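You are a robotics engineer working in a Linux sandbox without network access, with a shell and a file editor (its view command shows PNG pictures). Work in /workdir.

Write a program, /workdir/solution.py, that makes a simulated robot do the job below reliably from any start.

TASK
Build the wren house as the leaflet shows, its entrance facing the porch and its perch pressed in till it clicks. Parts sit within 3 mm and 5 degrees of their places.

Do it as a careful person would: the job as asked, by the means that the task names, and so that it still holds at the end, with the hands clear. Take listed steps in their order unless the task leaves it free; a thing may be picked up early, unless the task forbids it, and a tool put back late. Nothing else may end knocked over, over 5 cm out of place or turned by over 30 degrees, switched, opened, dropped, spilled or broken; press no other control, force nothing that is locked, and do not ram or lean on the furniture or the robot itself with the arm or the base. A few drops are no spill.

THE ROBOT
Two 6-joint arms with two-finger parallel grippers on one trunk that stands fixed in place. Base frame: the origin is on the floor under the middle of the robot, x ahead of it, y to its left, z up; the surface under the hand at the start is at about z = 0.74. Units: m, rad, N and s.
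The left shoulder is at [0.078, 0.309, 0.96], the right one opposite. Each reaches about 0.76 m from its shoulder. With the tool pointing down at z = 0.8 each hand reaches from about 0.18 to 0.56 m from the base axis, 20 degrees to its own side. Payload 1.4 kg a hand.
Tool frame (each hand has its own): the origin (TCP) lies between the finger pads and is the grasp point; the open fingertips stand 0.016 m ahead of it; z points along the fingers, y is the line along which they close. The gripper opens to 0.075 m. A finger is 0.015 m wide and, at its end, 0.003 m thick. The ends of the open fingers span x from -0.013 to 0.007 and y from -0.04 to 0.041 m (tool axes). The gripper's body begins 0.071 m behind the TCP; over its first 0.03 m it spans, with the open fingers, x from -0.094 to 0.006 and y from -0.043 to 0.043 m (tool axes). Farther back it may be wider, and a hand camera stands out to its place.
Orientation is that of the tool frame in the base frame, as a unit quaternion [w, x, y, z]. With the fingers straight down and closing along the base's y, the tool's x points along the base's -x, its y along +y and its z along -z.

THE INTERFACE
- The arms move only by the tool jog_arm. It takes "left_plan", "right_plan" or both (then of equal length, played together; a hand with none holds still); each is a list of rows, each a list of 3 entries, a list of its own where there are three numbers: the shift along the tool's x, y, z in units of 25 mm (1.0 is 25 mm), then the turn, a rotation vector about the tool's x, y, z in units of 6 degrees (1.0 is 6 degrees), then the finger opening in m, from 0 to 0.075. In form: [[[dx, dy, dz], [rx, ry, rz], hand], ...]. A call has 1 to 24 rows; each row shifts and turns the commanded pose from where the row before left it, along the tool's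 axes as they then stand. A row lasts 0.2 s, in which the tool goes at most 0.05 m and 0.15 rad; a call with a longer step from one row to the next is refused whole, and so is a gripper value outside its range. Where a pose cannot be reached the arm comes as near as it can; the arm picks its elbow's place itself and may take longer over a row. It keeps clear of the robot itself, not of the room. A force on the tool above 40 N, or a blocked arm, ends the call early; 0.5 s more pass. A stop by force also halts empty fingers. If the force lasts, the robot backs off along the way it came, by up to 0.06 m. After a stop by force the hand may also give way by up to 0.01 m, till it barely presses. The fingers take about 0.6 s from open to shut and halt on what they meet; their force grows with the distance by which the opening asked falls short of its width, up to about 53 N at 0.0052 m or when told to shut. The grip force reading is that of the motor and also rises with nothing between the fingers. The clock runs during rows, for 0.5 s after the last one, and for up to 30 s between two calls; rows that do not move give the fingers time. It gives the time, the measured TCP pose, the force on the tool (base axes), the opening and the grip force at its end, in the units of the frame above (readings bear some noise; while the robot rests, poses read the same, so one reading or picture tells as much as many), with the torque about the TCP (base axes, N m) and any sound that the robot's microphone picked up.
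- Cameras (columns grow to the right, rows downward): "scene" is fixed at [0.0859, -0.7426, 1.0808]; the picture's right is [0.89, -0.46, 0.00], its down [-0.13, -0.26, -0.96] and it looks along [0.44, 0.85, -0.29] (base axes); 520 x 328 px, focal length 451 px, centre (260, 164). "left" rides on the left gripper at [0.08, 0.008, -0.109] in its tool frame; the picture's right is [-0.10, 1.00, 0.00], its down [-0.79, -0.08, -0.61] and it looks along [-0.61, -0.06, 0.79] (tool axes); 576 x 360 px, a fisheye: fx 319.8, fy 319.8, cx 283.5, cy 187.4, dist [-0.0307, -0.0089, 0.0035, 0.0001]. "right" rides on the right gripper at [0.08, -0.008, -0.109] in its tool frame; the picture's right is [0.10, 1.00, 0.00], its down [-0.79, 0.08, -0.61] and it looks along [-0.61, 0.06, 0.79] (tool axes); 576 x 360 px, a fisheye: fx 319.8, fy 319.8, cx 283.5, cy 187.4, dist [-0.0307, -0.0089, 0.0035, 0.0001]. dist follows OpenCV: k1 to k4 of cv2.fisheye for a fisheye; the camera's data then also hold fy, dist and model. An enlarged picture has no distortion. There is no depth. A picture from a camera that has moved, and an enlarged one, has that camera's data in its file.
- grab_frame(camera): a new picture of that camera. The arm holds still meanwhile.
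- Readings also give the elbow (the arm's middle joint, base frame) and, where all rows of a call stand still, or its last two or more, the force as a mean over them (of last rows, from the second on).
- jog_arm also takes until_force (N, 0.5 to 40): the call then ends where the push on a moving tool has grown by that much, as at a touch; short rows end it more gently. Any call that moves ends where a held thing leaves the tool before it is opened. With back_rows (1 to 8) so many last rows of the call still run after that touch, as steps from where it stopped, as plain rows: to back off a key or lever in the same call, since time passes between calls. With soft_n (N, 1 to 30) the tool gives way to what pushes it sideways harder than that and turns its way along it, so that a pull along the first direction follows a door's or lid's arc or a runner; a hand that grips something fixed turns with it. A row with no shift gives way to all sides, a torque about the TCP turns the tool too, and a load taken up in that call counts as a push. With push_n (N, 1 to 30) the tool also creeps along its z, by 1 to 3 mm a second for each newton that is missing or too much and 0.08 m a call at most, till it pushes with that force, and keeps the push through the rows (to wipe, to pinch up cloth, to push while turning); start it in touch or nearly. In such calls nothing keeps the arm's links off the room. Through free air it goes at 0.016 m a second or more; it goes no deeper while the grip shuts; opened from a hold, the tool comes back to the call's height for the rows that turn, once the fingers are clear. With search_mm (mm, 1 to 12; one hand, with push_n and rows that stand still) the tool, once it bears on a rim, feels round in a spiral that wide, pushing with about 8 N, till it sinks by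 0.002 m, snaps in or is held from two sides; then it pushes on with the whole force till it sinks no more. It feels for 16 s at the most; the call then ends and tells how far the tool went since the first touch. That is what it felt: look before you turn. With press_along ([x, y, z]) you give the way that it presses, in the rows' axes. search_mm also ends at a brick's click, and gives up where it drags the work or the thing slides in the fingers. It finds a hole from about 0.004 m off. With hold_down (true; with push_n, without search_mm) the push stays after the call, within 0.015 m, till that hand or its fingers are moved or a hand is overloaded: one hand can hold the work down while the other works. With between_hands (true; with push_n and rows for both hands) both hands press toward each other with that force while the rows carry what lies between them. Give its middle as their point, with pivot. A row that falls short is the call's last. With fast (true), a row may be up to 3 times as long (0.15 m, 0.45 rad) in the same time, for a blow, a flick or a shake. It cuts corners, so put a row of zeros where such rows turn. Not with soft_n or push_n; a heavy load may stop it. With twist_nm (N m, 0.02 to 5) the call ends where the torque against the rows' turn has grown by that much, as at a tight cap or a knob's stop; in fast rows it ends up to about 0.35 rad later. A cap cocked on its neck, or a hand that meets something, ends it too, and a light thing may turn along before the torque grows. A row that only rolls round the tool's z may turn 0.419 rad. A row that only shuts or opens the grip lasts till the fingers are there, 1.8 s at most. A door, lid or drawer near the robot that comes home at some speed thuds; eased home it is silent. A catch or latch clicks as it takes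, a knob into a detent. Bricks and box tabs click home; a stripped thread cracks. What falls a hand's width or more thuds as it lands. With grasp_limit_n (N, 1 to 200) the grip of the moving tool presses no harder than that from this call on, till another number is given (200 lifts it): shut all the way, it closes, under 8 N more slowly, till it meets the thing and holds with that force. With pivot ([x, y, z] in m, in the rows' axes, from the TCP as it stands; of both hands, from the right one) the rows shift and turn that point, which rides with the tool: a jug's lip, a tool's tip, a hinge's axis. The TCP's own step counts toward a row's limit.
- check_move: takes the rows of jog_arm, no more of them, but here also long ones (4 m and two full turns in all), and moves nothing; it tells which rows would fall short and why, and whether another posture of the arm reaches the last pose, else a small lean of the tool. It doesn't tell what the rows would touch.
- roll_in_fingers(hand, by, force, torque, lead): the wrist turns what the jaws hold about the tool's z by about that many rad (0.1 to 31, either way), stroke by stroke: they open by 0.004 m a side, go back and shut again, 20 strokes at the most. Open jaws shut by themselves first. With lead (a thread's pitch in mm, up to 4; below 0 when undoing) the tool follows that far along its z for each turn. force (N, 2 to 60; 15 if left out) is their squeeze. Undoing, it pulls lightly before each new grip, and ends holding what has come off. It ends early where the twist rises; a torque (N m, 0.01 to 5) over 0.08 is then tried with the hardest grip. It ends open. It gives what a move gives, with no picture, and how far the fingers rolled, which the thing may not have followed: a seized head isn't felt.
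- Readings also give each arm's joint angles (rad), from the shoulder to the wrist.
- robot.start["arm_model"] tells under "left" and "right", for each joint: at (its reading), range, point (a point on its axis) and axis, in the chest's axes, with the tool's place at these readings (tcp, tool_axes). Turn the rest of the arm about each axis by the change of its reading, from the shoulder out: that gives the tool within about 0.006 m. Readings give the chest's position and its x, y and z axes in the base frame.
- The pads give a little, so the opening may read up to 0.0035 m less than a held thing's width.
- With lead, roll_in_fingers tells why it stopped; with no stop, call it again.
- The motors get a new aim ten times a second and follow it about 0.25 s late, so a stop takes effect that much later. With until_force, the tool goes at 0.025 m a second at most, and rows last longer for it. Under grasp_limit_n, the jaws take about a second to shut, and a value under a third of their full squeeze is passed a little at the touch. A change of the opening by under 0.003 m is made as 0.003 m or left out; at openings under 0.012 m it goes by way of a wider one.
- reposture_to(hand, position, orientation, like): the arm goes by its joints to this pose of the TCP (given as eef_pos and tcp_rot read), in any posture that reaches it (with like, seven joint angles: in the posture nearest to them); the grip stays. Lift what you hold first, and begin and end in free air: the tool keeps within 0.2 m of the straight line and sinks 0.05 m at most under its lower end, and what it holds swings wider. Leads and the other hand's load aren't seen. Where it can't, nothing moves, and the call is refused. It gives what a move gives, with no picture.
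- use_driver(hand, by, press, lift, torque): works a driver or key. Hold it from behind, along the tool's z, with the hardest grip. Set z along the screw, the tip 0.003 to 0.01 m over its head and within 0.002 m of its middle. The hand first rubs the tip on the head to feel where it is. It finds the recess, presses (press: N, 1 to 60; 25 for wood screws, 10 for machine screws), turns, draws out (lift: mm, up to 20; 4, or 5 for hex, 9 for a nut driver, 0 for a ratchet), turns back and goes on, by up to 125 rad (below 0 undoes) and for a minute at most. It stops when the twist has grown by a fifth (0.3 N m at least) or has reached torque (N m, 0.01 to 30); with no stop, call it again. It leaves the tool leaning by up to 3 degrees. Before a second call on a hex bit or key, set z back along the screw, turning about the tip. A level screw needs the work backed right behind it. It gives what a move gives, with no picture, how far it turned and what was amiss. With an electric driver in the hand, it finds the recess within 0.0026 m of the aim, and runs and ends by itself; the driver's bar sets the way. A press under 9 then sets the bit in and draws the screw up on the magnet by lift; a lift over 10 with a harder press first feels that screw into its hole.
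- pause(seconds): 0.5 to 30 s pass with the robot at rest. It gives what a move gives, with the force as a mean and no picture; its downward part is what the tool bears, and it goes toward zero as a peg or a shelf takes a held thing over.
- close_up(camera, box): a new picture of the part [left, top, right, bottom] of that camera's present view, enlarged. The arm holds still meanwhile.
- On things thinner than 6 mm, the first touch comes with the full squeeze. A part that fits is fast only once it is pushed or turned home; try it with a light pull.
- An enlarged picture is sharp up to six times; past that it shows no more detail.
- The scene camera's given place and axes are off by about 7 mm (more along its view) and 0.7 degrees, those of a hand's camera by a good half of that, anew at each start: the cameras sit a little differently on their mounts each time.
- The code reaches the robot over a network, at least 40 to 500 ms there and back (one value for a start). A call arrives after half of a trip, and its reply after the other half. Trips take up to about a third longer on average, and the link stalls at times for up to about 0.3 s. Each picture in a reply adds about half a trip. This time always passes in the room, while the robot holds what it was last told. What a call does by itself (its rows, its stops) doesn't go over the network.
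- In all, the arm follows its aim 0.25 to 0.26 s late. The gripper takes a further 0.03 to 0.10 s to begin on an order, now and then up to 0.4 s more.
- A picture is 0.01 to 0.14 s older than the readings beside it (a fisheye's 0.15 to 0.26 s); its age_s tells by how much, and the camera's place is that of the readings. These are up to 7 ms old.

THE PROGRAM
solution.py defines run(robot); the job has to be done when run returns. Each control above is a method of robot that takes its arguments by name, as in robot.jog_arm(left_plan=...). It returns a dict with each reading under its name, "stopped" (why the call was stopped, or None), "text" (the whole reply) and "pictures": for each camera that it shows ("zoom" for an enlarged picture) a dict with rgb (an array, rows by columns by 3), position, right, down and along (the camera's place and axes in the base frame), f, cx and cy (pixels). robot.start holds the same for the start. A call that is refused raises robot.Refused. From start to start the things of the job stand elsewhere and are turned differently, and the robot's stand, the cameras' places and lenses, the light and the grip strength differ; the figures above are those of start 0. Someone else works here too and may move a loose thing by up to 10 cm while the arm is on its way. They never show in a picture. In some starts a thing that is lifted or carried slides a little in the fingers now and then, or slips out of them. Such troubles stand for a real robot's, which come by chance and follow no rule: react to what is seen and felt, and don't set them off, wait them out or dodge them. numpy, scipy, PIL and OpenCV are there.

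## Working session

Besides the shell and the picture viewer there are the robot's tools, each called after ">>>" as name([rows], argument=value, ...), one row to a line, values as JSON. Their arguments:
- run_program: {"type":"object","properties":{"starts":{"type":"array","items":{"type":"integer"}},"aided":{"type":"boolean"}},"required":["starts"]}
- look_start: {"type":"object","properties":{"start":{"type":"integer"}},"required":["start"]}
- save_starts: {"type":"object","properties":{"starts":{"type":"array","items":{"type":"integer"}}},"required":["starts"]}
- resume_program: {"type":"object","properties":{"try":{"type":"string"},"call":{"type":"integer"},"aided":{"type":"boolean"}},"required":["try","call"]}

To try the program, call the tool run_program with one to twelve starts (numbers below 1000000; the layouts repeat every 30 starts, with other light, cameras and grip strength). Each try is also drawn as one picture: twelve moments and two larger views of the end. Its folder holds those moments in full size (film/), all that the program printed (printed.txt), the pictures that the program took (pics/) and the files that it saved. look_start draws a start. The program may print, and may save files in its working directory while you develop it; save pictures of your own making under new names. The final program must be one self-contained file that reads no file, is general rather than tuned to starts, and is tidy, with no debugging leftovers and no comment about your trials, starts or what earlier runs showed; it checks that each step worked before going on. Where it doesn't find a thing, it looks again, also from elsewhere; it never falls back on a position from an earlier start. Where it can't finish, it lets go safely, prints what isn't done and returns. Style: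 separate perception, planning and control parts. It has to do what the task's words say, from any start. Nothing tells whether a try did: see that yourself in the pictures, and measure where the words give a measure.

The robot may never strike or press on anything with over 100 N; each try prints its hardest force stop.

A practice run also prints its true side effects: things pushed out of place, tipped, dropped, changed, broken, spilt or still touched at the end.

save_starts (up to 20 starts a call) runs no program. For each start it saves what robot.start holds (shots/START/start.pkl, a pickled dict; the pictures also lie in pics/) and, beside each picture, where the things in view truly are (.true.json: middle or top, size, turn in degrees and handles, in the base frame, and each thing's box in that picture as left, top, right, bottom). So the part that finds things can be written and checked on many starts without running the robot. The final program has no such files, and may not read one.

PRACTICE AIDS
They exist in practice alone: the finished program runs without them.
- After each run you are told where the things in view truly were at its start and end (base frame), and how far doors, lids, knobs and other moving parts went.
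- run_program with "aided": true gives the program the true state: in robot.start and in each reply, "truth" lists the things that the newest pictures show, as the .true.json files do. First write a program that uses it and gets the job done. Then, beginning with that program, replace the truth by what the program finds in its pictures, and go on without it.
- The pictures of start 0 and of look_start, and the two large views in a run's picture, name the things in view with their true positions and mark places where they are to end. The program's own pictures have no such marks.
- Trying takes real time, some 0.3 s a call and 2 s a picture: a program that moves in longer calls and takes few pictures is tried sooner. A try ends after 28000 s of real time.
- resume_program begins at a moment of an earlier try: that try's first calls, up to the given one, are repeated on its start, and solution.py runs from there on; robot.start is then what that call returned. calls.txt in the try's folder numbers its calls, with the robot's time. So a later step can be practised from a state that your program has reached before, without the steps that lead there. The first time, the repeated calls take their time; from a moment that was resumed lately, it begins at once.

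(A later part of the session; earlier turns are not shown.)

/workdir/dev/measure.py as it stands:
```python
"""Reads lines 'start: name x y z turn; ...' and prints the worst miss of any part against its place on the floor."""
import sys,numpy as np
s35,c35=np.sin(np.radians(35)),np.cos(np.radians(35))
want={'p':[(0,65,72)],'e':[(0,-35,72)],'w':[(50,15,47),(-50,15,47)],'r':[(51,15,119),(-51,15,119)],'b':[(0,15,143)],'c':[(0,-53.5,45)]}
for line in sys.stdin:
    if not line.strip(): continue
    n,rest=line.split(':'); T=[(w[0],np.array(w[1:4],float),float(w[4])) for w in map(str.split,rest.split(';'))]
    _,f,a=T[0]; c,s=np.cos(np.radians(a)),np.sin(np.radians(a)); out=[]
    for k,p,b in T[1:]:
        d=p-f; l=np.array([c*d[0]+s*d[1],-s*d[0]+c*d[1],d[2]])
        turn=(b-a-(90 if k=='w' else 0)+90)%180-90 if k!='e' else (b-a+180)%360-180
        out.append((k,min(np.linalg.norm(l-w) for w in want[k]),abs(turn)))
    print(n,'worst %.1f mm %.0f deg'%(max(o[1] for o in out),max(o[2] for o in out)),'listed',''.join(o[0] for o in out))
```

>>> resume_program(try="058_start462", call=308, aided=true)

```text
start 462: the program ran to its end; ended at 587 s after 9 calls; force stops 0; side effects: none; picture: runs/061_start462/film.png
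truly, at the start (base frame, m): wren house floor middle [0.389, -0.002, 0.749], turned -41.0 degrees; plain gable middle [0.552, 0.24, 0.828], turned -90.0 degrees; entrance gable middle [0.482, 0.24, 0.828], turned -90.0 degrees; wren house wall middle [0.407, 0.24, 0.803], turned -90.0 degrees; roof panel middle [0.524, -0.244, 0.759], turned -101.0 degrees; wren house wall middle [0.337, 0.24, 0.803], turned -90.0 degrees; roof panel middle [0.517, -0.4, 0.759], turned 112.0 degrees; ridge beam middle [0.356, -0.212, 0.758], turned 141.0 degrees; perch middle [0.387, -0.335, 0.755], turned 173.0 degrees; roof parts board middle [0.439, -0.312, 0.751], turned -90.0 degrees; slotted wall board middle [0.442, 0.24, 0.752], turned -90.0 degrees
truly, at the end (base frame, m): wren house floor middle [0.382, 0.001, 0.749], turned 149.0 degrees; plain gable middle [0.349, -0.054, 0.821], turned -31.0 degrees; entrance gable middle [0.4, 0.03, 0.821], turned 149.0 degrees; wren house wall middle [0.417, -0.038, 0.796], turned -121.0 degrees; roof panel middle [0.418, -0.039, 0.868], turned -32.0 degrees; wren house wall middle [0.332, 0.014, 0.796], turned -121.0 degrees; roof panel middle [0.331, 0.015, 0.868], turned 148.0 degrees; ridge beam middle [0.374, -0.012, 0.892], turned 149.0 degrees; perch middle [0.41, 0.046, 0.794], turned -32.0 degrees; roof parts board middle [0.439, -0.312, 0.751], turned -90.0 degrees; slotted wall board middle [0.442, 0.24, 0.752], turned -90.0 degrees
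462: f 382 1 749 149; p 349 -54 821 -31; e 400 30 821 149; w 417 -38 796 -121; w 332 14 796 -121; r 418 -39 868 -32; r 331 15 868 148; b 374 -12 892 149; c 410 46 794 -32
```

>>> resume_program(try="058_start464", call=299, aided=true)

```text
start 464: the program ran to its end; ended at 460 s after 9 calls; force stops 0; side effects: none; picture: runs/062_start464/film.png
truly, at the start (base frame, m): wren house floor middle [0.475, 0.039, 0.749], turned -149.0 degrees; plain gable middle [0.548, 0.347, 0.828], turned -90.0 degrees; entrance gable middle [0.478, 0.347, 0.828], turned -90.0 degrees; wren house wall middle [0.403, 0.347, 0.803], turned -90.0 degrees; roof panel middle [0.483, -0.153, 0.759], turned -86.0 degrees; wren house wall middle [0.333, 0.347, 0.803], turned -90.0 degrees; roof panel middle [0.473, -0.307, 0.759], turned 79.0 degrees; ridge beam middle [0.354, -0.191, 0.758], turned -2.0 degrees; perch middle [0.423, -0.229, 0.755], turned 53.0 degrees; roof parts board middle [0.452, -0.23, 0.751], turned -92.0 degrees; slotted wall board middle [0.438, 0.347, 0.752], turned -90.0 degrees
truly, at the end (base frame, m): wren house floor middle [0.377, 0.09, 0.749], turned 47.0 degrees; plain gable middle [0.331, 0.135, 0.821], turned 47.0 degrees; entrance gable middle [0.403, 0.067, 0.821], turned 47.0 degrees; roof panel middle [0.402, 0.138, 0.868], turned 47.0 degrees; wren house wall middle [0.332, 0.064, 0.796], turned 137.0 degrees; roof panel middle [0.331, 0.063, 0.868], turned -133.0 degrees; ridge beam middle [0.367, 0.101, 0.892], turned 47.0 degrees; perch middle [0.416, 0.054, 0.794], turned -134.0 degrees; slotted wall board middle [0.438, 0.347, 0.752], turned -90.0 degrees; roof parts board middle [0.452, -0.23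, 0.751], turned -92.0 degrees
464: f 377 90 749 47; p 331 135 821 47; e 403 67 821 47; w 401 137 796 137; w 332 64 796 137; r 402 138 868 47; r 331 63 868 -133; b 367 101 892 47; c 416 54 794 -134
```

>>> resume_program(try="058_start469", call=314, aided=true)

```text
start 469: the program ran to its end; ended at 555 s after 9 calls; force stops 0; side effects: none; picture: runs/063_start469/film.png
truly, at the start (base frame, m): wren house floor middle [0.402, 0.089, 0.749], turned 37.0 degrees; plain gable middle [0.499, 0.335, 0.828], turned -96.0 degrees; entrance gable middle [0.429, 0.342, 0.828], turned -96.0 degrees; wren house wall middle [0.355, 0.349, 0.803], turned -96.0 degrees; roof panel middle [0.406, -0.126, 0.759], turned -123.0 degrees; wren house wall middle [0.285, 0.356, 0.803], turned -96.0 degrees; roof panel middle [0.444, -0.316, 0.759], turned -26.0 degrees; ridge beam middle [0.291, -0.203, 0.758], turned 6.0 degrees; perch middle [0.298, -0.318, 0.776], turned 96.0 degrees; slotted wall board middle [0.389, 0.346, 0.752], turned -96.0 degrees; roof parts board middle [0.394, -0.228, 0.751], turned -84.0 degrees
truly, at the end (base frame, m): wren house floor middle [0.41, 0.088, 0.749], turned 37.0 degrees; plain gable middle [0.371, 0.139, 0.821], turned -143.0 degrees; entrance gable middle [0.431, 0.061, 0.821], turned 37.0 degrees; roof panel middle [0.442, 0.131, 0.868], turned 37.0 degrees; wren house wall middle [0.361, 0.07, 0.796], turned 127.0 degrees; roof panel middle [0.36, 0.069, 0.868], turned -143.0 degrees; ridge beam middle [0.401, 0.1, 0.892], turned 38.0 degrees; perch middle [0.442, 0.046, 0.794], turned 37.0 degrees; slotted wall board middle [0.389, 0.346, 0.752], turned -96.0 degrees; roof parts board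 middle [0.394, -0.228, 0.751], turned -84.0 degrees
469: f 410 88 749 37; p 371 139 821 -143; e 431 61 821 37; w 440 130 796 127; w 361 70 796 127; r 442 131 868 37; r 360 69 868 -143; b 401 100 892 38; c 442 46 794 37
```

>>> resume_program(try="058_start473", call=329, aided=true)

```text
start 473: the program ran to its end; ended at 612 s after 9 calls; force stops 0; side effects: none; picture: runs/064_start473/film.png
truly, at the start (base frame, m): wren house floor middle [0.42, 0.072, 0.749], turned -14.0 degrees; plain gable middle [0.551, 0.352, 0.828], turned -93.0 degrees; entrance gable middle [0.481, 0.356, 0.828], turned -93.0 degrees; wren house wall middle [0.406, 0.36, 0.803], turned -93.0 degrees; roof panel middle [0.47, -0.127, 0.759], turned 48.0 degrees; wren house wall middle [0.336, 0.363, 0.803], turned -93.0 degrees; roof panel middle [0.523, -0.327, 0.759], turned -12.0 degrees; ridge beam middle [0.339, -0.189, 0.758], turned 1.0 degrees; perch middle [0.393, -0.25, 0.755], turned -138.0 degrees; roof parts board middle [0.44, -0.223, 0.751], turned -89.0 degrees; slotted wall board middle [0.441, 0.358, 0.752], turned -93.0 degrees
truly, at the end (base frame, m): wren house floor middle [0.419, 0.098, 0.749], turned 45.0 degrees; plain gable middle [0.374, 0.144, 0.821], turned 45.0 degrees; entrance gable middle [0.444, 0.074, 0.821], turned 45.0 degrees; wren house wall middle [0.444, 0.143, 0.796], turned 135.0 degrees; roof panel middle [0.445, 0.145, 0.868], turned 45.0 degrees; wren house wall middle [0.374, 0.073, 0.796], turned 135.0 degrees; roof panel middle [0.372, 0.072, 0.868], turned -135.0 degrees; ridge beam middle [0.409, 0.109, 0.892], turned 46.0 degrees; perch middle [0.457, 0.06, 0.794], turned -136.0 degrees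; slotted wall board middle [0.441, 0.358, 0.752], turned -93.0 degrees; roof parts board middle [0.44, -0.223, 0.751], turned -89.0 degrees
473: f 419 98 749 45; p 374 144 821 45; e 444 74 821 45; w 444 143 796 135; w 374 73 796 135; r 445 145 868 45; r 372 72 868 -135; b 409 109 892 46; c 457 60 794 -136
```

```bash
cd /workdir; cp dev/FINAL_057.py solution.py; md5sum solution.py runs/058_start473/solution.py; python -m py_compile solution.py && echo compiles; tail -n 4 solution.py; grep -n -E "^(import|from) " solution.py; grep -c -i -E "truth|pickle|open\(" solution.py
python dev/measure.py <<'EOF'
462: f 382 1 749 149; p 349 -54 821 -31; e 400 30 821 149; w 417 -38 796 -121; w 332 14 796 -121; r 418 -39 868 -32; r 331 15 868 148; b 374 -12 892 149; c 410 46 794 -32
464: f 377 90 749 47; p 331 135 821 47; e 403 67 821 47; w 401 137 796 137; w 332 64 796 137; r 402 138 868 47; r 331 63 868 -133; b 367 101 892 47; c 416 54 794 -134
469: f 410 88 749 37; p 371 139 821 -143; e 431 61 821 37; w 440 130 796 127; w 361 70 796 127; r 442 131 868 37; r 360 69 868 -143; b 401 100 892 38; c 442 46 794 37
470: f 314 23 749 146; p 279 -31 821 -34; e 334 51 821 146; w 265 39 796 -124; w 347 -17 796 -124; r 264 39 868 146; r 349 -18 868 -34; b 306 11 892 -34; c 345 67 794 146
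473: f 419 98 749 45; p 374 144 821 45; e 444 74 821 45; w 444 143 796 135; w 374 73 796 135; r 445 145 868 45; r 372 72 868 -135; b 409 109 892 46; c 457 60 794 -136
EOF
grep -H Setback runs/057_*/printed.txt runs/058_*/printed.txt
```

```text
f479534bd4b4c8ae0423b4029cf80933  solution.py
f479534bd4b4c8ae0423b4029cf80933  runs/058_start473/solution.py
compiles


def run(robot):
    Builder(robot).build()
7:import re
8:from contextlib import contextmanager
9:from dataclasses import dataclass, replace
10:from functools import lru_cache
11:from itertools import permutations, product, takewhile
13:import cv2
14:import numpy as np
15:from scipy.ndimage import gaussian_filter1d
16:from scipy.sparse.csgraph import dijkstra
17:from scipy.spatial import ConvexHull
18:from scipy.spatial.distance import cdist
19:from scipy.spatial.transform import Rotation
0
462 worst 1.0 mm 1 deg listed pewwrrbc
464 worst 1.7 mm 1 deg listed pewwrrbc
469 worst 1.0 mm 1 deg listed pewwrrbc
470 worst 1.4 mm 0 deg listed pewwrrbc
473 worst 1.0 mm 1 deg listed pewwrrbc
runs/057_start451/printed.txt:Setback: the roof panel slipped out of the fingers.
runs/057_start452/printed.txt:Setback: the roof panel is not seen where it should be.
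runs/057_start452/printed.txt:Setback: the perch slipped out of the fingers.
runs/057_start456/printed.txt:Setback: the roof panel slipped out of the fingers.
runs/057_start456/printed.txt:Setback: the roof panel does not go in.
runs/057_start461/printed.txt:Setback: the ridge beam slipped out of the fingers.
runs/057_start461/printed.txt:Setback: the ridge beam slipped out of the fingers.
runs/057_start461/printed.txt:Setback: the perch is not seen where it should be.
runs/058_start466/printed.txt:Setback: the floor is not seen where it should be.
runs/058_start468/printed.txt:Setback: the floor is not seen where it should be.
runs/058_start468/printed.txt:Setback: the roof panel slipped out of the fingers.
runs/058_start469/printed.txt:Setback: the perch slipped out of the fingers.
runs/058_start470/printed.txt:Setback: the roof panel slipped out of the fingers.
runs/058_start473/printed.txt:Setback: the floor is not seen where it should be.
```

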